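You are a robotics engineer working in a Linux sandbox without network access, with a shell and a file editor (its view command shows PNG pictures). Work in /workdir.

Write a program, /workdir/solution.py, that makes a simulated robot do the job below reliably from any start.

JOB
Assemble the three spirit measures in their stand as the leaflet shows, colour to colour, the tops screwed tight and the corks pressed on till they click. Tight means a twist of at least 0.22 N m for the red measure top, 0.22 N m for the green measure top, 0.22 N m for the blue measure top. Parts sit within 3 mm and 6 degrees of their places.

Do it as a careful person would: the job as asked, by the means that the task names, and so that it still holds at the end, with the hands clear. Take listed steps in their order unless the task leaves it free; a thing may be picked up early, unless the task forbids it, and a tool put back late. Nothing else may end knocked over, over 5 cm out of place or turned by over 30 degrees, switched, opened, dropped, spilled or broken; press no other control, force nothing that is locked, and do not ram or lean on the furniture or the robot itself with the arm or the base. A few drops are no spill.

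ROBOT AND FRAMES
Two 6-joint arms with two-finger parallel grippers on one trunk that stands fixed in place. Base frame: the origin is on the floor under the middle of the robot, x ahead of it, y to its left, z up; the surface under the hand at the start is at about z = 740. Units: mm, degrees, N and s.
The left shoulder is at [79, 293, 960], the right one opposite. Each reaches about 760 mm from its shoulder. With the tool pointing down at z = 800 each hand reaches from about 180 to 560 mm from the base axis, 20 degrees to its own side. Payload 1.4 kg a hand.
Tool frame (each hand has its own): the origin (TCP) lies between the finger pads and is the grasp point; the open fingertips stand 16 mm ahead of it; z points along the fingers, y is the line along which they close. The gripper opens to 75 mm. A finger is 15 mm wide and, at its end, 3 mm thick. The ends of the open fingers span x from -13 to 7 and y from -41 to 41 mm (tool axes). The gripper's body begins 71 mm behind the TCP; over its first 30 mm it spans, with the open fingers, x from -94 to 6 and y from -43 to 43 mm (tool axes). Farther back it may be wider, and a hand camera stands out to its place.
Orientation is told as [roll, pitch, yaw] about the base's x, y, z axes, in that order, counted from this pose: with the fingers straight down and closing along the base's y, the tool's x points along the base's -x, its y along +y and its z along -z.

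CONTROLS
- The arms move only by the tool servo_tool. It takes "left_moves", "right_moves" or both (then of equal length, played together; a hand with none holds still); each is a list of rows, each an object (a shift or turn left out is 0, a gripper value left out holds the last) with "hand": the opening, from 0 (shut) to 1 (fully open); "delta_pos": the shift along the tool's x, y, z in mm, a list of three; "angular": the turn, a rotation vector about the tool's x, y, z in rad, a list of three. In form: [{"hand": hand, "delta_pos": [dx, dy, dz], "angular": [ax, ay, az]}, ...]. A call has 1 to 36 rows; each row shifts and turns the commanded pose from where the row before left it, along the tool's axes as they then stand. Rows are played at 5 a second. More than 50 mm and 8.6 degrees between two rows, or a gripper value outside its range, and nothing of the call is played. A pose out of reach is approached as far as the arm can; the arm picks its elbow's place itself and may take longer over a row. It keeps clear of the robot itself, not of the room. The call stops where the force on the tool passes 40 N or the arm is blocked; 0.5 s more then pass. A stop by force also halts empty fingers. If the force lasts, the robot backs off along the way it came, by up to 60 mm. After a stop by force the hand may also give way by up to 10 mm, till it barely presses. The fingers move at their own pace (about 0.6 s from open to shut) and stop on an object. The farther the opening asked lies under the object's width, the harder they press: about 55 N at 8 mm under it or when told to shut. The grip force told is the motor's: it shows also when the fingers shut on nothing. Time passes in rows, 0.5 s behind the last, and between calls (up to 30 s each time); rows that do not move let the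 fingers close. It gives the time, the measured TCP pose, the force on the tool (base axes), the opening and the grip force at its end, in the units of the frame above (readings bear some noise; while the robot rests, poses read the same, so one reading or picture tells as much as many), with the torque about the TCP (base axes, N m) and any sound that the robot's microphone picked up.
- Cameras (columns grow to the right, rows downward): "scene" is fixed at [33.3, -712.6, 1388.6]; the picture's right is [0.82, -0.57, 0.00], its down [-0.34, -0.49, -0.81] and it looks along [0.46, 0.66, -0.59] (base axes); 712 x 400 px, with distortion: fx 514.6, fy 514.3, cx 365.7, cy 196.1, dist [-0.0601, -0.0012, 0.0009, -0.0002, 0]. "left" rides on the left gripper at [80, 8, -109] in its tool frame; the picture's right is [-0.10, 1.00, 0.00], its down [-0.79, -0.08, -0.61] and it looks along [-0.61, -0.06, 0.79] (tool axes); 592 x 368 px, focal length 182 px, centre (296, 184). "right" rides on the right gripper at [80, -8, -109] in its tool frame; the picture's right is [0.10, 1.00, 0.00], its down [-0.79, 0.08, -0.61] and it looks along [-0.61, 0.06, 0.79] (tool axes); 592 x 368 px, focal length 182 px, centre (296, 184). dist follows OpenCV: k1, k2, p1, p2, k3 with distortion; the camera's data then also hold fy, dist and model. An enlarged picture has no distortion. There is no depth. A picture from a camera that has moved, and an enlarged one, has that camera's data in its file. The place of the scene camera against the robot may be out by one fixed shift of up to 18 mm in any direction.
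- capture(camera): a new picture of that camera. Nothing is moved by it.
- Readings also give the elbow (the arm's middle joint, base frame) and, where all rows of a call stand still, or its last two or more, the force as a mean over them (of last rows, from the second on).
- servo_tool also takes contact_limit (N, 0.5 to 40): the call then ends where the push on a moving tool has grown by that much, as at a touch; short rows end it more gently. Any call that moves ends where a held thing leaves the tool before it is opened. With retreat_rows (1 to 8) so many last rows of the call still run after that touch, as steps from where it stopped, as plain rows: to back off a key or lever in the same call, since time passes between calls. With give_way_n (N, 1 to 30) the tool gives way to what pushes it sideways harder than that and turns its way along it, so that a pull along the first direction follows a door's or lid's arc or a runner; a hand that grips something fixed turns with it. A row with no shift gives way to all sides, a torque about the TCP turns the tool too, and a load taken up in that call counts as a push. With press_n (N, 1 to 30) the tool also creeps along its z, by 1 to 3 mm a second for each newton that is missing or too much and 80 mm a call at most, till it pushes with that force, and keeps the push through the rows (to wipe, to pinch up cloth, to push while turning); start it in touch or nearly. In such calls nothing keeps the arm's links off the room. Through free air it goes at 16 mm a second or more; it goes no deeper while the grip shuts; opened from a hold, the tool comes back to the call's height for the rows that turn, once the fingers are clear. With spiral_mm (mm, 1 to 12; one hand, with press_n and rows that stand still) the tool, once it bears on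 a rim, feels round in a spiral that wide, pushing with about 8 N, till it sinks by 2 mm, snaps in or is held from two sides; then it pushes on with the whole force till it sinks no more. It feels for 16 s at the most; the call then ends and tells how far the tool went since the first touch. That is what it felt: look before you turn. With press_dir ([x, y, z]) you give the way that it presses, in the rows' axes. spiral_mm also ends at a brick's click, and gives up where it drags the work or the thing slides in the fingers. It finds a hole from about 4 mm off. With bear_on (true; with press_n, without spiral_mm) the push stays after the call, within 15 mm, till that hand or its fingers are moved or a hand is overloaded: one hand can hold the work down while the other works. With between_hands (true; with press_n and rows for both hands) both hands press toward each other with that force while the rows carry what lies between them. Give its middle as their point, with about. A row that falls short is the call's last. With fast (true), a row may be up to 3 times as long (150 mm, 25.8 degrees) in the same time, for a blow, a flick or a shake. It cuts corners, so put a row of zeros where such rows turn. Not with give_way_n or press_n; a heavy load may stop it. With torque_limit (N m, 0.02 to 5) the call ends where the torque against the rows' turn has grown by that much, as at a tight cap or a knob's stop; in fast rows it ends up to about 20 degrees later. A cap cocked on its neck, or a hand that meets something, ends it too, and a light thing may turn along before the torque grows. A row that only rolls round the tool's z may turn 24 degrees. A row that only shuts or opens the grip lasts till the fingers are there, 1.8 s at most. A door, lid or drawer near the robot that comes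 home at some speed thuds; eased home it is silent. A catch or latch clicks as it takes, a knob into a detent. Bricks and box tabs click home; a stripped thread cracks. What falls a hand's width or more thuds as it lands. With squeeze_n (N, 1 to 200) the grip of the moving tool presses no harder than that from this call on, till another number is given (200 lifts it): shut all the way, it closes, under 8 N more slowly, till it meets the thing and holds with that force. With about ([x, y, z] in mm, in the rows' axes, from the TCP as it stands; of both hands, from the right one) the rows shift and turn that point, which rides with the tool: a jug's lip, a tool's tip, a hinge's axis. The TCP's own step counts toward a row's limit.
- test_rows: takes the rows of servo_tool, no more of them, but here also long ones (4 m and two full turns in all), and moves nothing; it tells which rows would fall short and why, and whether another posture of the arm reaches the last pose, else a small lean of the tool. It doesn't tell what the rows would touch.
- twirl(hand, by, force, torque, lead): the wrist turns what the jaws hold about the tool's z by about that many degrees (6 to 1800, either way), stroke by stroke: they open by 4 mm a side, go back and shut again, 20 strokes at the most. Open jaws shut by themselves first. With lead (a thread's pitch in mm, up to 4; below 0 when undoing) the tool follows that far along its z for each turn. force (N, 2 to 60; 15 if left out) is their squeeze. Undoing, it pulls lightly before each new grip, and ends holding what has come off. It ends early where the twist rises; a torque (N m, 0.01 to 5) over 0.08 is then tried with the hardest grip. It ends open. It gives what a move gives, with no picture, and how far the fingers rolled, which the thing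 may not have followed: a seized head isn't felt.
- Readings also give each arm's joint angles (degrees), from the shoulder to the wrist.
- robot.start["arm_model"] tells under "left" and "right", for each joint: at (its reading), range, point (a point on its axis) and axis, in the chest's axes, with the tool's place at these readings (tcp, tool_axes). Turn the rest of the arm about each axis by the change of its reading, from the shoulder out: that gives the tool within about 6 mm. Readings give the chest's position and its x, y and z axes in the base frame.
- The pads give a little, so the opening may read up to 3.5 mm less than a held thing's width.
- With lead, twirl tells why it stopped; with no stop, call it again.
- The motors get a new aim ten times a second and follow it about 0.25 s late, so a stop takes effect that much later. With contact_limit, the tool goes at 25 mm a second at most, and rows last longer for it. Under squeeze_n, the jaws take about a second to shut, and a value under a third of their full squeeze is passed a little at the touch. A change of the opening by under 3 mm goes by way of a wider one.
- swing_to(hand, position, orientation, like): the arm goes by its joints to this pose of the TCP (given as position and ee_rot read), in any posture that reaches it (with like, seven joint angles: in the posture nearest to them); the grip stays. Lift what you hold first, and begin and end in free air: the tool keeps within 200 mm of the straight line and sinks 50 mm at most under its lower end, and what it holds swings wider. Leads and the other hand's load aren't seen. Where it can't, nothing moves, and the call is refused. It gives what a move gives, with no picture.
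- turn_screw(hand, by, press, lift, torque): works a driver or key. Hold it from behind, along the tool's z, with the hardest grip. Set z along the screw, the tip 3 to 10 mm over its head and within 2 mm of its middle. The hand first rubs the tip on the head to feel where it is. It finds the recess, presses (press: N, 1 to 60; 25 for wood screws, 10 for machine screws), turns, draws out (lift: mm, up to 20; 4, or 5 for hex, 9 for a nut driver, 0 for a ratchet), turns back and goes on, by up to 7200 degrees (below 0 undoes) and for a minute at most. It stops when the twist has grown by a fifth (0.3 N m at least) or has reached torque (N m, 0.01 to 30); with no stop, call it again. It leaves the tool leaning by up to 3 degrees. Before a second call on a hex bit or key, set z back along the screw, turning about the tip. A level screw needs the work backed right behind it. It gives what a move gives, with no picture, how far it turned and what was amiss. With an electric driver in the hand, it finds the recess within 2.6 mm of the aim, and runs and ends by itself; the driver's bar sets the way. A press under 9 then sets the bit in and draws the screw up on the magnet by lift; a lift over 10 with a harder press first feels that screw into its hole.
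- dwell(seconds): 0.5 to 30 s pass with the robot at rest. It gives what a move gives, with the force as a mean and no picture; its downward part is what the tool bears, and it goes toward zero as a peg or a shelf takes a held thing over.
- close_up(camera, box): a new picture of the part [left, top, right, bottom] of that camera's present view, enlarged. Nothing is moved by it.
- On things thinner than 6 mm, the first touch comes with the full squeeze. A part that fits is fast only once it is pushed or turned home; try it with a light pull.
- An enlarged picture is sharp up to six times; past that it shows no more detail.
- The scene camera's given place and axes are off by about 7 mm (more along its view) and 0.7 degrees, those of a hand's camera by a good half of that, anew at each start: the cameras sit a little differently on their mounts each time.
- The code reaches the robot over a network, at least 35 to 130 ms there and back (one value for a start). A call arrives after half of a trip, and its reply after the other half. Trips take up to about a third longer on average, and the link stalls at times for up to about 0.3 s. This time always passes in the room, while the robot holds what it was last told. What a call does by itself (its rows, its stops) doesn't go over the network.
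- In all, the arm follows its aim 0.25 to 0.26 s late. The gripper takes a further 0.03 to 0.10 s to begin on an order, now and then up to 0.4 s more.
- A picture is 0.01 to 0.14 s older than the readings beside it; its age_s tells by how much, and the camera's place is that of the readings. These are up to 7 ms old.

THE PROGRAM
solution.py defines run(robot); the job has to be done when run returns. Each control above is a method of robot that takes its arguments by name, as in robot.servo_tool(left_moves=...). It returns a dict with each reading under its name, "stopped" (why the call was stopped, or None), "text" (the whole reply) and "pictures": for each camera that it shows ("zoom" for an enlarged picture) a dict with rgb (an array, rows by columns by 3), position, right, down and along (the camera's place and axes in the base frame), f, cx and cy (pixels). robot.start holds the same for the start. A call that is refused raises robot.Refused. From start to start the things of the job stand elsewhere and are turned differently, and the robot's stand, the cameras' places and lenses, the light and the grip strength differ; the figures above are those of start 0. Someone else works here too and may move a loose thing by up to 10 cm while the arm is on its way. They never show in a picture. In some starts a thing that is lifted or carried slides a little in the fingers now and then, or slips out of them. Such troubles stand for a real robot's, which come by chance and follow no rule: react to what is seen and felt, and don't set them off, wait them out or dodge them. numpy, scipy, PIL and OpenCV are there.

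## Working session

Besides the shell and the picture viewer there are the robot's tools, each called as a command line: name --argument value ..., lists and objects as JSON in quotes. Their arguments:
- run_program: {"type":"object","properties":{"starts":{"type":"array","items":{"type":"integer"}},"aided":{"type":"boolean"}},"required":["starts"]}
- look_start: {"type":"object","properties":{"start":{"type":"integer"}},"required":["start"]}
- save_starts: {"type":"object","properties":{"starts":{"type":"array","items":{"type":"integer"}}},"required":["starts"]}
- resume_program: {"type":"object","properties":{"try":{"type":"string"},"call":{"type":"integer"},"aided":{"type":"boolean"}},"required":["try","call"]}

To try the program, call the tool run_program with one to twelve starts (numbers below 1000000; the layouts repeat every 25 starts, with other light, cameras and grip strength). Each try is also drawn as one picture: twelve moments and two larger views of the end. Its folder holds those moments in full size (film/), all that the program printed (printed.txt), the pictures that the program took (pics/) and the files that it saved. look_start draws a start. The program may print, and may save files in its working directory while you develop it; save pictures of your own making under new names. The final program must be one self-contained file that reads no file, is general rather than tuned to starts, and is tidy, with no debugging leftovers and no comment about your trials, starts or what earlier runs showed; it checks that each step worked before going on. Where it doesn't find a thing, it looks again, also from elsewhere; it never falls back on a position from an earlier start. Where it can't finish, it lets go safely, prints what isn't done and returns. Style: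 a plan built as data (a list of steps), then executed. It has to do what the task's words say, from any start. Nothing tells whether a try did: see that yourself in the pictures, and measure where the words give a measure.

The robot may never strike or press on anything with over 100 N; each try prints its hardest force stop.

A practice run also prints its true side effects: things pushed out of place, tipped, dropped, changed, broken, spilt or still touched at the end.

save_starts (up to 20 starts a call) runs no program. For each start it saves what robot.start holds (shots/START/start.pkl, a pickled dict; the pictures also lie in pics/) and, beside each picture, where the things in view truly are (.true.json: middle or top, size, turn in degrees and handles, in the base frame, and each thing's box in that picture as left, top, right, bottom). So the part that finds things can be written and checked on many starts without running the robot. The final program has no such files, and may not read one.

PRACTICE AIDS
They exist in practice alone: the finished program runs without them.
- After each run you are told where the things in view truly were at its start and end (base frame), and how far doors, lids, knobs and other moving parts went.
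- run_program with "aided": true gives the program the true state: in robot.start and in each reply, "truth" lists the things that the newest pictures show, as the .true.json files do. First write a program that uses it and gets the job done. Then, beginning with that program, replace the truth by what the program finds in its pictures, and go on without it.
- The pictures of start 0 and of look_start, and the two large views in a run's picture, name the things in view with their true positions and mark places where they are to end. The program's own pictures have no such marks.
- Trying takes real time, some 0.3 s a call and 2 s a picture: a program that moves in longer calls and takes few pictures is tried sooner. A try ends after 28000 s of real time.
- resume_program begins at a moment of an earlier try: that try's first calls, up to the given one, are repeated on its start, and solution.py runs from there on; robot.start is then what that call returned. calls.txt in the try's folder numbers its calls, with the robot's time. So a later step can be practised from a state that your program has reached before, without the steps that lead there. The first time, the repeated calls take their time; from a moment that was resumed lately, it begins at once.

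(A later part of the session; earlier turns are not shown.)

```bash
cd /workdir; cat dev/j_work.py
```

```text
# ---------------------------------------------------------------- taking parts up and setting them down
SQUEEZE = {'body': 45.0, 'spool': 35.0, 'glass': 25.0, 'top': 35.0, 'cork': 30.0}
SEEN = 0.33      # the least support of a fit close by


def angle_between(a, b):
    return np.degrees(np.arccos(np.clip(a @ b, -1, 1)))


class Handler(Crew):
    """Finds, takes, carries and sets down single parts."""

    def __init__(self, robot):
        super().__init__(robot)
        self.planner = Planner(self.arms, self.room)

    def see(self, arm, part, expected, spread, reach, spans=((0, np.inf),)):
        """Fits a part near its expected pose, with one enlarged picture for each stretch of it."""
        views = [self.look(arm, expected(part.block(*span)), [part], 4 + 0.6 * reach) for span in spans]
        fit = locate(views[0], part.shape, expected, spread, reach)
        if part.kind == 'body' and part.place != 'stand' and fit.support > 0.25:
            other = turn_foot(views[0], part, fit.pose)
            if angle_between(other.R[:, 0], fit.pose.R[:, 0]) > 4:
                fit = best_fit([fit, refine(views[:1], part.shape, other, other, spread)])
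        if len(views) > 1:
            fit = refine(views, part.shape, fit.pose, expected, spread, (4, 2, 1.5, 1.5))
        P('   see', part, 'sup %.2f' % fit.support, fit.count, fit.pose.t - expected.t, np.degrees(rotlog(fit.pose.R @ expected.R.T))) #D
        LOG.append(('see', part.kind, part.colour, part.place, pack(views[0]), fit.pose.R, fit.pose.t, expected.R, expected.t, arm.gap, arm.tool().R, arm.tool().t, arm.side, arm.bent(), fit.support, arm.reply['clock'])) #D
        return fit

    def lose(self, part, why):
        """Forgets where a part is, but for the place where it was last."""
        for arm in self.arms.values():
            if arm.held is part:
                arm.held, part.pose = None, arm.tool() * arm.grasp
        part.place = 'unknown'
        raise Stuck(f'the {part} {why}')

    def see_held(self, arm):
        """Checks that the part is still in the fingers, and measures how it sits there. Gives its pose."""
        part, tool = arm.held, arm.tool()
        if arm.gap < 2.5:
            self.lose(part, 'has slipped out of the fingers')
        expected, spans = tool * arm.grasp, [(0, BOSS + 5 if part.kind == 'body' else np.inf)]
        fit = self.see(arm, part, expected, (3, 3, 3, 2, 2, 3), 5, spans)
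        if fit.support < 0.45:
            view = self.look(arm, expected(part.block(*spans[0])), [part], 30)
            swung = [expected.nudged(turn=tool.R[:, 1] * np.radians(k), about=tool(PAD)) for k in range(-42, 43, 6)]
            rough = locate(view, part.shape, expected, (12, 12, 12, 4, 4, 4), 20, swung)
            fit = best_fit([fit, self.see(arm, part, rough.pose, (4, 4, 4, 4, 4, 4), 5, spans)])
        if fit.support < 0.4:
            raise Stuck(f'the {part} is not seen in the fingers')
        moved = (tool * arm.grasp).inv() * fit.pose #D
        if np.linalg.norm(moved.t) > 2.5 or angle_between(moved.axis, UP) > 3: P('  SLID', part, moved.t, np.degrees(rotlog(moved.R)), arm.reply['clock']) #D
        arm.grasp = tool.inv() * fit.pose
        return fit.pose

    def find(self, part):
        """Looks for a part, standing or fallen, round the place where it was last; then on the whole table."""
        for reach in (112, 225) if part.pose else ():
            self.search([part], part.pose.t[:2] + [[-reach], [reach]], 2 if reach < 200 else 1, True)
        self.search([part], WORK_AREA, 2, True)
        if part.place == 'unknown':
            raise Stuck(f'the {part} was not found')

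    def reach_for(self, move):
        """Brings the fingers to their hold on a part, looking at it on the way down."""
        arm, part = move.arm, move.part
        P('PICK', part, arm.side, 'merit %.1f' % move.merit, part.pose.t, 'lean %.0f' % np.degrees(np.arccos(-move.hold.pose.axis[2])), move.action, arm.reply['clock']) #D
        goal = part.pose * move.hold.pose
        tilts = 0.7 if part.pose.axis[2] > 0.999 else 4
        part.failed.append(goal)
        self.go(arm, goal.nudged(UP * self.planner.rise(part, part.pose)), move.hold.width + 22)
        for height in (10, 0, 0, 0):
            fit = self.see(arm, part, part.pose, (6, 6, 3, tilts, tilts, 5), 12 if height else 5)
            if fit.support < (LEAST_SUPPORT[part.kind] if height else SEEN):
                self.lose(part, 'is not seen where it was')
            turn = np.degrees(np.linalg.norm(rotlog(fit.pose.R @ part.pose.R.T)))
            pad = move.hold.pose(PAD)
            goal, part.pose = goal.nudged(fit.pose(pad) - part.pose(pad)), fit.pose
            if turn > 10:
                raise Stuck(f'the {part} has been turned')
            off = np.linalg.norm(goal.t - arm.tool().t)
            P('  off', goal.t - arm.tool().t) #D
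            if height or off > 5:
                self.shift(arm, goal.nudged(UP * height), 70)
            elif off > 1.8:
                arm.settle(goal, slack=(1.0, 0.8, 1.0, 2.0), tries=3)
            if not height and max(off - 1.5, np.linalg.norm(goal.t - arm.tool().t)) < 2.2:
                break
        arm.goal = goal #D

    def drag(self, move):
        """Slides a part over the table in a light pinch, which a slight downward push keeps from riding up."""
        arm, part = move.arm, move.part
        way = move.target.t - part.pose.t
        self.reach_for(move)
        arm.dip(10, arm.tool().t)
        arm.follow([arm.links], free=False, push=3.5)
        arm.hand = 0.0
        arm.play([arm.aim] * 8, squeeze_n=6)
        P('  pinched', arm.gap) #D
        if arm.gap > 10 and not arm.follow(arm.line(arm.tool().nudged(way), 25), free=False, push=3.5):
            part.pose = part.pose.nudged(way)
        arm.grip(32)
        arm.wait(2)
        self.withdraw(arm, part)
        arm.adrift = True
        fit = self.see(arm, part, part.pose, ON_TABLE, 15)
        if fit.support < LEAST_SUPPORT[part.kind]:
            self.lose(part, 'has not come along')
        part.pose = fit.pose

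    def pick(self, move):
        arm, part = move.arm, move.part
        self.reach_for(move)
        arm.grip(0, squeeze_n=SQUEEZE[part.kind])
        arm.wait(4)
        P('  gripped', arm.gap, arm.reply[arm.side + '_grasp_force'], arm.goal.t - arm.tool().t) #D
        if not arm.grips(move.hold.width):
            arm.grip(move.hold.width + 22)
            raise Stuck(f'the fingers missed the {part}')
        grasp = arm.tool().inv() * part.pose
        middle = grasp(UP * move.hold.pose(PAD)[2])
        square = np.cross([0, 1, 0], grasp.axis) * np.arcsin(grasp.axis[1]) / np.hypot(grasp.axis[0], grasp.axis[2])
        arm.grasp = grasp.nudged([0, -middle[1], 0], square, middle)
        arm.held, arm.width, part.place = part, move.hold.width, 'hand'
        part.failed.pop()
        lift = self.planner.rise(part, part.pose)
        self.shift(arm, arm.tool().nudged(UP * (lift if lift > 80 else 30)), 60)
        self.see_held(arm)

    def tool_for(self, arm, place, like):
        """The tool's pose that has the held part at this place, a round part turned to keep the tool like the given one."""
        turn = (place.inv() * like * arm.grasp).R
        angle = np.arctan2(turn[1, 0] - turn[0, 1], turn[0, 0] + turn[1, 1])
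        angle = np.round(angle / np.pi) * np.pi if arm.held.kind == 'body' else angle
        return place * Pose(rot(2, angle)) * arm.grasp.inv()

    def let_go(self, arm, place):
        part = arm.held
        part.pose = arm.tool() * arm.grasp
        arm.grip(arm.gap + 16)
        arm.wait(2)
        arm.held, part.place = None, place

    def withdraw(self, arm, part):
        """Lifts the hand straight up, clear of a part."""
        self.shift(arm, raised(arm, arm.tool(), arm.tool().t[2] + self.planner.rise(part, part.pose) - 10), 70)

    def set_down(self, arm):
        """Leaves the held part on a free spot of the table."""
        part, target = arm.held, self.planner.putting_down(arm)
        P('SET DOWN', part, target.t, target.axis, arm.reply['clock']) #D
        goal = target * arm.grasp.inv()
        self.go(arm, goal.nudged(UP * HOVER))
        if angle_between(self.see_held(arm).axis, target.axis) > 7:
            raise Stuck(f'the {part} has swung in the fingers')
        goal = goal.nudged(UP * (TABLE - part.lowest(goal * arm.grasp)))
        self.shift(arm, goal.nudged(UP * 4), 30)
        arm.settle(goal.nudged(UP * 3), target.t, (3.0, 1.5, 1.0, 6.0), 3)
        now = arm.tool() * arm.grasp
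        arm.dip(part.lowest(now) - TABLE + 5, now.t)
        P('  down', (arm.tool() * arm.grasp).t - target.t) #D
        self.let_go(arm, 'table')
        if target.axis[2] > 0.7:
            lowest = part.pose(-unit(part.pose.R[2] * [1, 1, 0] + 1e-9) * min(part.radius, 21))
            part.pose = part.pose.nudged(turn=rotlog(upright(part.pose).R @ part.pose.R.T), about=lowest)
        fit = self.see(arm, part, part.pose, (4, 4, 3, 0.7, 0.7, 5) if target.axis[2] > 0.7 else FALLEN_ANYHOW, 8)
        part.pose, part.staged = fit.pose, True
        self.withdraw(arm, part)
        if fit.support < LEAST_SUPPORT[part.kind]:
            self.lose(part, 'is not seen where it was set down')

    def stage(self, move):
        self.pick(move)
        self.set_down(move.arm)

    def make(self, move):
        getattr(self, move.action)(move)

    def make_room(self):
        """Fetches the parts that the growing measures would shut in."""
        parts = list(self.room.parts.values())
        for i, part in enumerate(parts):
            if part.place == 'unknown':
                self.find(part)
            later = self.planner.taking_merit(part, finished=True, without=parts[:i])
            if later < 3 and self.planner.taking_merit(part, without=parts[:i]) > later + 1:
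                self.make(self.planner.next_move(part, staged=True))

    def fetch(self, part):
        """Gets a part into a hand, held so that it can go into its measure. Gives that arm."""
        for _ in range(7):
            arm = self.active
            if arm.held is part and self.planner.fitting_pose(arm):
                return arm
            if arm.held:
                self.set_down(arm)
            if part.place == 'unknown':
                self.find(part)
            self.make(self.planner.next_move(part))
        raise Stuck(f'no good grip on the {part} was found')
```

```bash
cd /workdir; cat dev/l_main.py dev/dbg.py
```

```text
    def inspect(self, colour):
        """Looks once more whether a measure stands in its pocket with its cork on."""
        for kind in ('body', 'cork'):
            if not self.sits_from_afar(self.room.parts[kind, colour], 1.5):
                raise Stuck(f'the {colour} {kind} is not seen in its place')

    def on_thread(self, arm):
        """Whether the held top is so far down on its rod that lifting it would lift the measure."""
        x, y, z = self.base.inv()((arm.tool() * arm.grasp).t)
        return np.hypot(x, y) < 3 and z < seat(arm.held)[1] - 1.7

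    def recover(self):
        """After a step has gone wrong: opens an empty hand and lifts the hand clear."""
        arm = self.active
        if arm is None:
            return
        arm.relax()
        if arm.held and arm.gap < max(arm.width - 9, 2.5):
            arm.held.pose, arm.held.place, arm.held = arm.tool() * arm.grasp, 'unknown', None
        if arm.held and arm.held.kind == 'top' and self.on_thread(arm):
            self.let_go(arm, 'stand')
        elif not arm.held:
            arm.grip(min(arm.gap + 14, OPEN))
        up = raised(arm, arm.tool(), min(arm.tool().t[2] + 90, 920))
        if up:
            arm.move(up, 50)

    def clear(self):
        """Sets down what is still held, and takes the hands away."""
        if self.active and self.active.held:
            self.set_down(self.active)
        if self.active:
            self.go(self.active, parking(self.active.side))


# ---------------------------------------------------------------- the job
def plan():
    """The steps in the leaflet's order: (title, what it needs, what it gives, method, arguments)."""
    steps = [('finding the stand and the parts', None, 'map', 'survey', ()),
             ('fetching the parts that would be shut in', 'map', 'room', 'make_room', ())]
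    last = dict.fromkeys(COLOURS, 'map')
    for kind, colour in itertools.product(KINDS, COLOURS):
        steps.append((f'fitting the {kind} of the {colour} measure', last[colour], (kind, colour), 'fit', (kind, colour)))
        last[colour] = kind, colour
        if kind == 'top':
            steps.append((f'screwing the {colour} top tight', last[colour], ('twist', colour), 'screw', (colour,)))
            last[colour] = 'twist', colour
    steps += [(f'checking the {colour} measure', last[colour], ('check', colour), 'inspect', (colour,)) for colour in COLOURS]
    return steps + [('taking the hands away', None, 'clear', 'clear', ())]


def attempt(job, method, arguments, tries=6):
    """Runs a step till it has worked. Gives None, or what went wrong last."""
    for _ in range(tries):
        try:
            checkpoint(job, '%s %s' % (method, arguments)) #D
            return getattr(job, method)(*arguments)
        except (Stuck, job.robot.Refused) as error:
            trouble = error
            P('TROUBLE', error, job.active and job.active.reply['clock']) #D
            job.recover()
    return trouble


def run(robot):
    robot = Counted(robot) #D
    job, steps, done = Fitter(robot), plan(), {None}
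    if 'STATE' in globals(): restore(job, STATE); k = ['%s %s' % s[3:] for s in steps].index(STATE['label']); done |= {s[2] for s in steps[:k]}; steps = steps[k:][:globals().get('STEPS', 99)] #D
    for title, needs, gives, method, arguments in steps:
        trouble = attempt(job, method, arguments) if needs in done else 'an earlier step failed'
        if trouble:
            print(f'Not done: {title} ({trouble}).')
        else:
            done.add(gives)
        dump() #D
    if all(('check', colour) in done for colour in COLOURS):
        print('The three measures are assembled.')
    P('END', job.active.reply['clock'], robot.n) #D

import pickle,time,base64,zlib
np.set_printoptions(precision=2,suppress=True,linewidth=190)
OUT=open('out.txt','w'); LOG=[]
def P(*a): print(*a,file=OUT,flush=True)
def pack(v): return dict(jpg=cv2.imencode('.jpg',v.rgb,[1,96,cv2.IMWRITE_JPEG_SAMPLING_FACTOR,cv2.IMWRITE_JPEG_SAMPLING_FACTOR_444])[1],R=v.pose.R,t=v.pose.t,f=v.f,c=v.centre+0.5)
def dump(): pickle.dump(LOG,open('log.pkl','wb'))
class Counted:
    def __init__(s,robot,n=0): s.robot,s.n,s.start,s.Refused=robot,n,robot.start,robot.Refused
    def __getattr__(s,name):
        f=getattr(s.robot,name)
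        def call(**k):
            s.n+=1
            return f(**k)
        return call
def _p(p): return None if p is None else (p.R.tolist(),p.t.tolist())
def _u(p): return None if p is None else Pose(*p)
def checkpoint(job,label):
    n=job.arms['left'].robot.n
    st=dict(n=n,label=label,surveyed=job.room.surveyed,active=job.active and job.active.side,stand=_p(job.room.stand),labels=job.room.labels,leaflet=_p(job.room.leaflet),
        parts={k:(_p(p.pose),p.place) for k,p in job.room.parts.items()},
        arms={s:dict(offset=a.offset.tolist(),mount=_p(a.mount),band=a.friction.band.tolist(),doubt=a.friction.doubt.tolist(),links=a.links.tolist(),adrift=a.adrift,hand=a.hand,width=a.width,held=a.held and (a.held.kind,a.held.colour),grasp=_p(a.grasp),aim=a.aim.tolist()) for s,a in job.arms.items()})
    P('CHECKPOINT',n,label,'trims',sum(getattr(a,'trims',0) for a in job.arms.values())); open('state_%d.txt'%n,'w').write(repr(st))
def restore(job,st):
    r=job.room; r.stand,r.labels,r.leaflet,r.surveyed=_u(st['stand']),st['labels'],_u(st['leaflet']),True
    for k,(p,pl) in st['parts'].items(): r.parts[k].pose,r.parts[k].place=_u(p),pl
    for s,d in st['arms'].items():
        a=job.arms[s]; a.offset,a.mount,a.hand,a.grasp,a.aim=np.array(d['offset']),_u(d['mount']),d['hand'],_u(d['grasp']),np.array(d['aim'])
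        if 'band' in d: a.friction.band,a.friction.doubt,a.links,a.adrift=np.array(d['band']),np.array(d['doubt']),np.array(d['links']),d['adrift']
        a.width=d.get('width',0); a.held=d['held'] and r.parts[d['held']]
    job.active=st['active'] and job.arms[st['active']]; job.arms['left'].robot.n=st['n']
def truth(job,*names):
    r=job.arms['left'].robot.capture(camera='scene'); out=[t for n in names for t in r.get('truth',[]) if t['name']==n]
    P('    TRUTH',*['%s %s yaw %s tilt %s;'%(t['name'][-4:],t['centre'],t['yaw'],t['tilt']) for t in out]); return out
def rd(arm):
    r=arm.reply; s=arm.side
    return 'lag %s F %s T %s gap %.1f gf %.1f %s %s'%(np.degrees(arm.aim-arm.q),r[s+'_contact_force'],r[s+'_wrist_torque'],arm.gap,r[s+'_grasp_force'],r['stopped'] or '',{k:v for k,v in r.items() if 'sound' in k or 'heard' in k} or '')
```

```bash
cd /workdir; cat dev/a_kin.py dev/d_arm.py
```

```text
import itertools

import numpy as np
import cv2
from scipy import ndimage
from scipy.optimize import least_squares
from scipy.spatial import ConvexHull

# ---------------------------------------------------------------- geometry and kinematics
UP = np.array([0.0, 0.0, 1.0])
DOWN = np.diag([-1.0, 1.0, -1.0])          # tool axes with the fingers straight down
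SIGN = {'left': -1.0, 'right': 1.0}
UPPER, FORE, FORE_UP, WRIST, TOOL_Z, TOOL_X, HUB = 264.0, 245.0, 60.0, 74.0, 166.3, 44.0, 20.0
Q_MIN = np.radians([-145.0, -85.0, -85.0, -175.0, -85.0, -115.0])
Q_MAX = np.radians([145.0, 115.0, 83.0, -5.0, 85.0, 115.0])


def unit(v):
    return v / np.linalg.norm(v, axis=-1, keepdims=True)


def rotvec(v):
    return cv2.Rodrigues(np.asarray(v, float))[0]


def rotlog(R):
    w = 0.5 * np.array([R[2, 1] - R[1, 2], R[0, 2] - R[2, 0], R[1, 0] - R[0, 1]])
    s, c = np.linalg.norm(w), 0.5 * (np.trace(R) - 1)
    if s < 1e-7:
        return w if c > 0 else cv2.Rodrigues(R)[0].ravel()
    return w / s * np.arctan2(s, c)


def rot(axis, a):
    """Turn(s) about a base axis; a may be an array."""
    a = np.asarray(a, float)
    R = np.zeros(a.shape + (3, 3))
    i, j = (axis + 1) % 3, (axis + 2) % 3
    R[..., axis, axis] = 1
    R[..., i, i] = R[..., j, j] = np.cos(a)
    R[..., j, i] = np.sin(a)
    R[..., i, j] = -np.sin(a)
    return R


def tool_rot(heading, lean, roll=0.0):
    """Tool axes (columns) for fingers that lean from straight down toward a heading (degrees)."""
    return rot(2, np.radians(heading)) @ rot(1, -np.radians(lean)) @ DOWN @ rot(2, np.radians(roll))


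def shoulder(side):
    return np.array([60.0, -300.0 * SIGN[side], 960.0])


def chain(side, q):
    """Joint frames for joint angles q: points, axes, TCP and tool axes."""
    R1 = rot(2, q[0])
    R2, R3, R4 = R1 @ rot(1, q[1]), R1 @ rot(1, q[1] + q[2]), R1 @ rot(1, q[1] + q[2] + q[3])
    R5 = R4 @ rot(0, -q[4])
    R = R5 @ rot(2, -q[5]) @ DOWN
    p1 = shoulder(side)
    p2 = p1 + HUB * R1[:, 0]
    p3 = p2 + UPPER * R2[:, 2]
    p4 = p3 + FORE * R3[:, 0] + FORE_UP * R3[:, 2]
    p5 = p4 - WRIST * R4[:, 2]
    tcp = p5 + TOOL_Z * R[:, 2] + TOOL_X * R[:, 0]
    y = R1[:, 1]
    return np.array([p1, p2, p3, p4, p5, p5]), np.array([UP, y, y, y, -R4[:, 0], R[:, 2]]), tcp, R


def fk(side, q):
    return chain(side, q)[2:]


def jacobian(side, q, at=None):
    points, axes, tcp, _ = chain(side, q)
    return np.vstack([np.cross(axes, (tcp if at is None else at) - points).T, axes.T])


def ik(side, p, R):
    """Joint angles for tool poses (arrays allowed) and the slack left before the arm is straight or at a limit."""
    z = R[..., 2]
    w = p - TOOL_Z * z - TOOL_X * R[..., 0] - shoulder(side)
    q1 = np.arctan2(w[..., 1], w[..., 0])
    c, s = np.cos(q1), np.sin(q1)
    out, across = z[..., 0] * c + z[..., 1] * s, -z[..., 0] * s + z[..., 1] * c
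    pitch = np.arctan2(-out, -z[..., 2])
    q5 = -np.arcsin(np.clip(across, -1, 1))
    M = np.swapaxes(rot(2, q1) @ rot(1, pitch) @ rot(0, -q5), -1, -2) @ R @ DOWN
    q6 = -np.arctan2(M[..., 1, 0], M[..., 0, 0])
    r = np.hypot(w[..., 0], w[..., 1]) - HUB + WRIST * np.sin(pitch)
    h = w[..., 2] + WRIST * np.cos(pitch)
    d, fore = np.hypot(r, h), np.hypot(FORE, FORE_UP)
    bend = np.arccos(np.clip((d * d - UPPER ** 2 - fore ** 2) / (2 * UPPER * fore), -1, 1))
    q2 = np.arctan2(r, h) - np.arctan2(fore * np.sin(bend), UPPER + fore * np.cos(bend))
    q3 = bend - np.arctan2(FORE, FORE_UP)
    q = np.stack([q1, q2, q3, pitch - q2 - q3, q5, q6], -1)
    margin = np.degrees(np.minimum(q - Q_MIN, Q_MAX - q).min(-1))
    return q, np.minimum(UPPER + fore - d, 2 * margin)


def read_joints(side, reply):
    """Joint angles from a reply, refined by the more finely told elbow and tool places."""
    a = np.radians(reply[side + '_joint angles'])
    s = SIGN[side]
    told = np.array([s * a[0], a[1], a[3] - np.pi / 2, a[4] - np.pi / 2, s * (a[5] - np.pi / 2), s * a[6]])
    points, axes, tcp, _ = chain(side, told)
    J_elbow = np.cross(axes, points[2] - points).T * [1, 1, 0, 0, 0, 0]
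    A = np.vstack([np.eye(6) / np.radians(0.04), jacobian(side, told)[:3] / 0.12, J_elbow / 0.12])
    b = np.r_[np.zeros(6), (reply[side + '_position'] - tcp) / 0.12, (reply[side + '_elbow'] - points[2]) / 0.12]
    return told + np.linalg.lstsq(A, b, rcond=None)[0]


# ---------------------------------------------------------------- one arm
OPEN = 75.0
PAD = np.array([0.0, 0.0, 8.0])             # the point of the tool that is brought onto a part's axis
LAG = np.radians([0.45, 1.0, 1.0, 0.9, 0.78, 0.8])           # friction: how far a joint stays behind its aim
PLAY = np.radians([0.16, 0.08, 0.04, 0.03, 0.13, 0.07])      # backlash between a link and its motor
FLEX = np.radians([0.0, 0.06, -0.15, 0.55, 0.0, 0.0])        # sag of a link for each N m of its own weight
LEAST_STEP = np.radians([0.06, 0.3, 0.35, 0.28, 0.2, 0.2])   # a joint that breaks loose goes this far at least
STEP_DOUBT = np.radians([0.07, 0.18, 0.25, 0.18, 0.12, 0.12])
STIFFNESS = np.array([80.0, 80.0, 80.0, 10.0, 10.0, 10.0])   # N m for each radian between a joint and its aim


def nominal_mount(side):
    s = SIGN[side]
    right, along = unit(np.array([0.0972 * s, 0.9953, 0.0])), np.array([-0.6087, 0.0594 * s, 0.791])
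    along = unit(along - right * (along @ right))
    return Pose(np.c_[right, np.cross(along, right), along], [80.0, -8.0 * s, -109.6])


def weight_torques(side, q):
    """What the arm's own weight puts on each joint, roughly, in N m."""
    points, axes, _, R = chain(side, q)
    links = [(1.2, (points[1] + points[2]) / 2, 2), (1.0, (points[2] + points[3]) / 2, 3), (0.4, points[3], 3),
             (0.4, points[4], 4), (0.7, points[4] + 70 * R[:, 2], 6)]
    torques = np.zeros(6)
    for mass, centre, joints in links:
        torques[:joints] += mass * 9.81e-3 * (np.cross(centre - points, -UP) * axes).sum(1)[:joints]
    return torques


def between(a, b, share):
    return Pose(rotvec(share * rotlog(b.R @ a.R.T)) @ a.R, a.t + share * (b.t - a.t))


def eased(n):
    """Shares of a move of about n rows that begins and ends gently."""
    if n <= 2:
        return np.arange(1, n + 1) / n
    return np.interp(np.arange(1, n + 3), [0, 1, n, n + 2], [0, 0.5 / n, 1 - 0.7 / n, 1])


class Friction:
    """Each joint stays behind its aim by a band; the band's middle and width are learnt from every free move."""

    def __init__(self, side):
        self.side = side
        self.band = np.tile([0.0, 1.0], (6, 1))
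        self.doubt = np.tile(np.diag([np.radians(0.3), 0.3]) ** 2, (6, 1, 1))

    def size(self, q):
        return LAG * (1 + [0, 0.075, 0.02, 0, 0, 0] * np.abs(weight_torques(self.side, q)))

    def lag(self, q, way):
        return self.band[:, 0] + way * self.band[:, 1] * self.size(q)

    def blur(self, degrees):
        self.doubt[:, 0, 0] += (LAG * degrees) ** 2

    def learn(self, q, aim, way):
        nearly_straight = ik(self.side, *fk(self.side, aim))[1] < 25
        noise = 1.3 * STEP_DOUBT * (1 + 2 * nearly_straight * np.array([0, 1, 1, 1, 0, 0]))
        surprise = np.clip(aim - q - self.lag(q, way), -LAG, LAG)
        self.blur(0.06)
        self.doubt[:, 1, 1] += 0.015 ** 2
        for j in np.flatnonzero(way):
            slope = np.array([1.0, way[j] * self.size(q)[j]])
            gain = self.doubt[j] @ slope / (slope @ self.doubt[j] @ slope + noise[j] ** 2)
            self.band[j] += gain * surprise[j]
            self.doubt[j] -= np.outer(gain, slope @ self.doubt[j])


class Arm:
    """An arm with its calibration. Moves are planned joint by joint, so that friction can be made up for."""

    def __init__(self, robot, side):
        self.robot, self.side = robot, side
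        self.offset, self.mount, self.friction = np.zeros(6), nominal_mount(side), Friction(side)
        self.hand, self.heard = 1.0, []
        self.held, self.grasp, self.width = None, None, 0.0      # the part in the fingers, its pose in the tool's frame
        self.links = read_joints(side, robot.start)
        self.take(robot.start)
        self.aim, self.adrift = self.q.copy(), True

    def take(self, reply):
        self.reply = reply
        self.q = read_joints(self.side, reply)
        self.links = np.clip(self.links, self.q - PLAY, self.q + PLAY)
        self.gap = reply[self.side + '_finger_gap']
        self.heard += [reply['heard']] if reply.get('heard') else []
        if reply.get('heard'): P('HEARD', reply['heard'], reply['clock']) #D

    def sag(self, q):
        return FLEX * weight_torques(self.side, q)

    def bent(self):
        """The links' angles, but for the joints' zero errors."""
        return self.links + self.sag(self.q)

    def tool(self):
        p, R = fk(self.side, self.bent() + self.offset)
        return Pose(R, p)

    def camera(self):
        return self.tool() * self.mount

    def joints(self, pose):
        q = ik(self.side, pose.t, pose.R)[0] - self.offset
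        return q - self.sag(q)

    def pose_at(self, q):
        p, R = fk(self.side, q + self.sag(q) + self.offset)
        return Pose(R, p)

    def reaches(self, R, t, slack=5.0):
        return ik(self.side, t, R)[1] > slack

    def balls(self, gap=None):
        """The hand and what it holds, as balls in the tool's frame."""
        balls = hand_points(self.side, self.gap if gap is None else gap)
        if self.held:
            own = self.held.balls()
            balls = np.vstack([balls, np.c_[self.grasp(own[:, :3]), own[:, 3]]])
        return balls

    def grips(self, width):
        return max(width - 6, 2.5) < self.gap < width + 3

    def twist(self):
        """The torque against a clockwise turn about the upright, with the joints' friction in it."""
        return self.reply[self.side + '_wrist_torque'][2]

    def play(self, aims, hands=None, **options):
        """Sends joint aims as rows. Returns why the robot stopped, or None."""
        rows, last = [], Pose(*fk(self.side, self.aim)[::-1])
        for aim, hand in zip(aims, hands or itertools.repeat(self.hand)):
            first, goal = last, Pose(*fk(self.side, aim)[::-1])
            pieces = int(max(np.linalg.norm(goal.t - last.t) / 48, np.linalg.norm(rotlog(last.R.T @ goal.R)) / 0.145)) + 1
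            for i in range(pieces):
                pose = between(first, goal, (i + 1) / pieces)
                step = last.inv() * pose
                rows.append({'delta_pos': step.t.tolist(), 'angular': rotlog(step.R).tolist(), 'hand': hand})
                last = pose
        for i in range(0, len(rows), 36):
            self.take(self.robot.servo_tool(**{self.side + '_moves': rows[i:i + 36]}, **options))
            if self.reply['stopped']:
                P('STOPPED', self.reply['stopped'], self.reply[self.side + '_contact_force']) #D
                self.aim, self.adrift = self.q.copy(), True
                self.friction.blur(0.6)
                return self.reply['stopped']
        self.aim = np.array(aims[-1])
        return None

    def strain(self, q, point, push):
        """How far the aims must lead for a downward push (N) on a point of the tool."""
        return -1e-3 * push * jacobian(self.side, q + self.offset, self.pose_at(q)(point))[2] / STIFFNESS

    def follow(self, path, rest=3, free=True, push=0.0):
        """Takes the links along a path, each aim leading by the joint's friction and backlash, and by a downward push."""
        path = np.vstack([self.links, path])
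        ways, way = np.zeros_like(path), np.zeros(6)
        for k in range(len(path) - 1, 0, -1):
            change = path[k] - path[k - 1]
            way = np.where(np.abs(change) > 1e-5, np.sign(change), way)
            ways[k] = way
        ways[:, np.ptp(path, axis=0) < 0.4 * LEAST_STEP] = 0
        ways[0] = 0.8 * ways[1]
        aims = [q + PLAY * way + self.friction.lag(q, way) + self.strain(q, PAD, push) for q, way in zip(path, ways)]
        run = np.abs(np.where(ways[1:] == ways[-1], np.diff(path, axis=0), 0).sum(0))
        way = np.where(run > np.radians(0.5), ways[-1], 0)
        self.links = np.where(way != 0, path[-1] - way, self.links)
        self.friction.blur(0.25 * np.sqrt(np.abs(path[-1] - path[0]).max()))
        stopped = self.play(aims + aims[-1:] * rest)
        if free and rest and not stopped:
            LOG.append(('lag', self.side, self.q.copy(), self.aim.copy(), way.copy(), run, self.links - path[-1], self.friction.band.copy())) #D
            self.friction.learn(self.q, self.aim, way)
        return stopped

    def line(self, goal, speed=120.0, start=None):
        """Joint path for a straight move of the tool."""
        start = start or self.tool()
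        length = max(np.linalg.norm(goal.t - start.t), 250 * np.linalg.norm(rotlog(goal.R @ start.R.T)))
        return [self.joints(between(start, goal, share)) for share in eased(int(5 * length / speed) + 1)]

    def move(self, goal, speed=120.0, **options):
        return self.follow(self.line(goal, speed), **options)

    def swing(self, aim):
        """Goes by the joints to an aim in free air, which also tells exactly where the aim is."""
        p, R = fk(self.side, aim)
        M = R @ DOWN
        angles = np.degrees([np.arctan2(M[2, 1], M[2, 2]), -np.arcsin(M[2, 0]), np.arctan2(M[1, 0], M[0, 0])])
        try:
            self.take(self.robot.swing_to(hand=self.side, position=p.tolist(), orientation=angles.tolist()))
        except self.robot.Refused as refusal:
            P('SWING refused', refusal) #D
            return
        if self.adrift:
            self.friction.band[:, 0] = 0
        self.friction.blur(0.2)
        self.aim, self.adrift = (self.q.copy(), True) if self.reply['stopped'] else (aim, False)

    def relax(self):
        """Takes the strain off every joint where it stands."""
        return self.play([self.q + self.friction.lag(self.q, 0)] * 2)

    def step(self, change):
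        """Moves some links by a little and leaves the others stuck where they are."""
        way = np.sign(change)
        goal = self.links + change + PLAY * way
        aim = goal + self.friction.lag(goal, way)
        loose = np.where(np.abs(change) < 1.3 * LEAST_STEP, 0.4 * LEAST_STEP * way, 0)
        was = self.links.copy() #D
        if not self.play([aim + loose, aim, aim]):
            self.friction.learn(self.q, self.aim, way)
        LOG.append(('step', self.side, change, self.links - was, aim - self.q, self.friction.band.copy())) #D

    def trim(self, shift, turn, at, slack, slant):
        """A small correction of the point at, made by the few joints that can make it best. False if none would help."""
        weights = np.diag(1 / np.array([slack[0], slack[0], slack[1], *np.radians([slack[2], slack[2], slack[3]])]))
        weights[:2, 2] = -np.asarray(slant) / slack[0]
        J, want = weights @ jacobian(self.side, self.q + self.offset, at), weights @ np.r_[shift, turn]
        best, least = None, want @ want
        for mask in range(1, 64):
            used = [j for j in range(6) if mask >> j & 1]
            change = np.zeros(6)
            A = J[:, used]
            change[used] = np.linalg.solve(A.T @ A + 300 * np.eye(len(used)), A.T @ want)
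            change[used] = np.sign(change[used]) * np.maximum(np.abs(change[used]), LEAST_STEP[used])
            cost = ((J @ change - want) ** 2).sum() + 0.25 * ((A * STEP_DOUBT[used]) ** 2).sum()
            if cost < least:
                best, least = change, cost
        if best is not None:
            self.step(best)
        return best is not None

    def settle(self, goal, at=None, slack=(0.5, 1.0, 0.8, 1.5), tries=4, slant=(0, 0), floor=0.0):
        """Trims the tool to a pose near by, going by the joints' readings; stops if the point at sinks below floor.

        slack weighs what is left at the point at: level and upright shift (mm), tilt and turn (degrees).
        """
        at = goal.t if at is None else at
        for _ in range(tries):
            now = self.tool()
            point = now(goal.inv()(at))
            self.trims = getattr(self, 'trims', 0) + 1 #D
            if point[2] < floor or not self.trim(at - point, rotlog(goal.R @ now.R.T), point, slack, slant):
                break

    def slant(self, point):
        """How far a point goes sideways for each millimetre that the shoulder alone raises it."""
        way = jacobian(self.side, self.q + self.offset, point)[:3, 1]
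        return way[:2] / way[2]

    def dip(self, depth, point):
        """Lowers a point by the shoulder alone, so that no other joint slips on the way."""
        angle = -depth / jacobian(self.side, self.q + self.offset, point)[2, 1]
        shares = np.linspace(0, 1, int(abs(depth) / 2.5) + 2)[1:]
        return self.follow([self.links + np.eye(6)[1] * angle * share for share in shares], 2, False)

    def wait(self, rows):
        return self.play([self.aim] * rows)

    def grip(self, gap, **options):
        """Opens or shuts the fingers where the arm stands; without strain, so that no joint breaks loose meanwhile."""
        before, self.hand = self.hand, float(np.clip(gap / OPEN, 0, 1))
        return self.play([self.q + self.friction.lag(self.q, 0)] * 4, [before] * 2 + [self.hand] * 2, **options)

    def look(self, points=None, margin=3.0):
        """A picture of the hand's camera, enlarged to the given points."""
        wide = View(np.zeros((368, 592, 3), np.uint8), self.camera(), 181.5, 296, 184)
        if points is not None:
            u = wide.project(points)
            lo, hi = np.clip(u.min(0) - margin, 0, wide.size), np.clip(u.max(0) + margin, 0, wide.size)
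            half = np.maximum((hi - lo) / 2, wide.size / 12.2)
            middle = np.clip((lo + hi) / 2, half, wide.size - half)
        if points is None or (half / wide.size).max() > 0.42:
            shot = self.robot.capture(camera=self.side)['pictures'][self.side]
        else:
            box = np.rint(np.r_[middle - half, middle + half]).astype(int).tolist()
            shot = self.robot.close_up(camera=self.side, box=box)['pictures']['zoom']
        return View(shot['rgb'], wide.pose, shot['f'], shot['cx'], shot['cy'], [(hand_shape(self.gap)[1], self.tool())])
```

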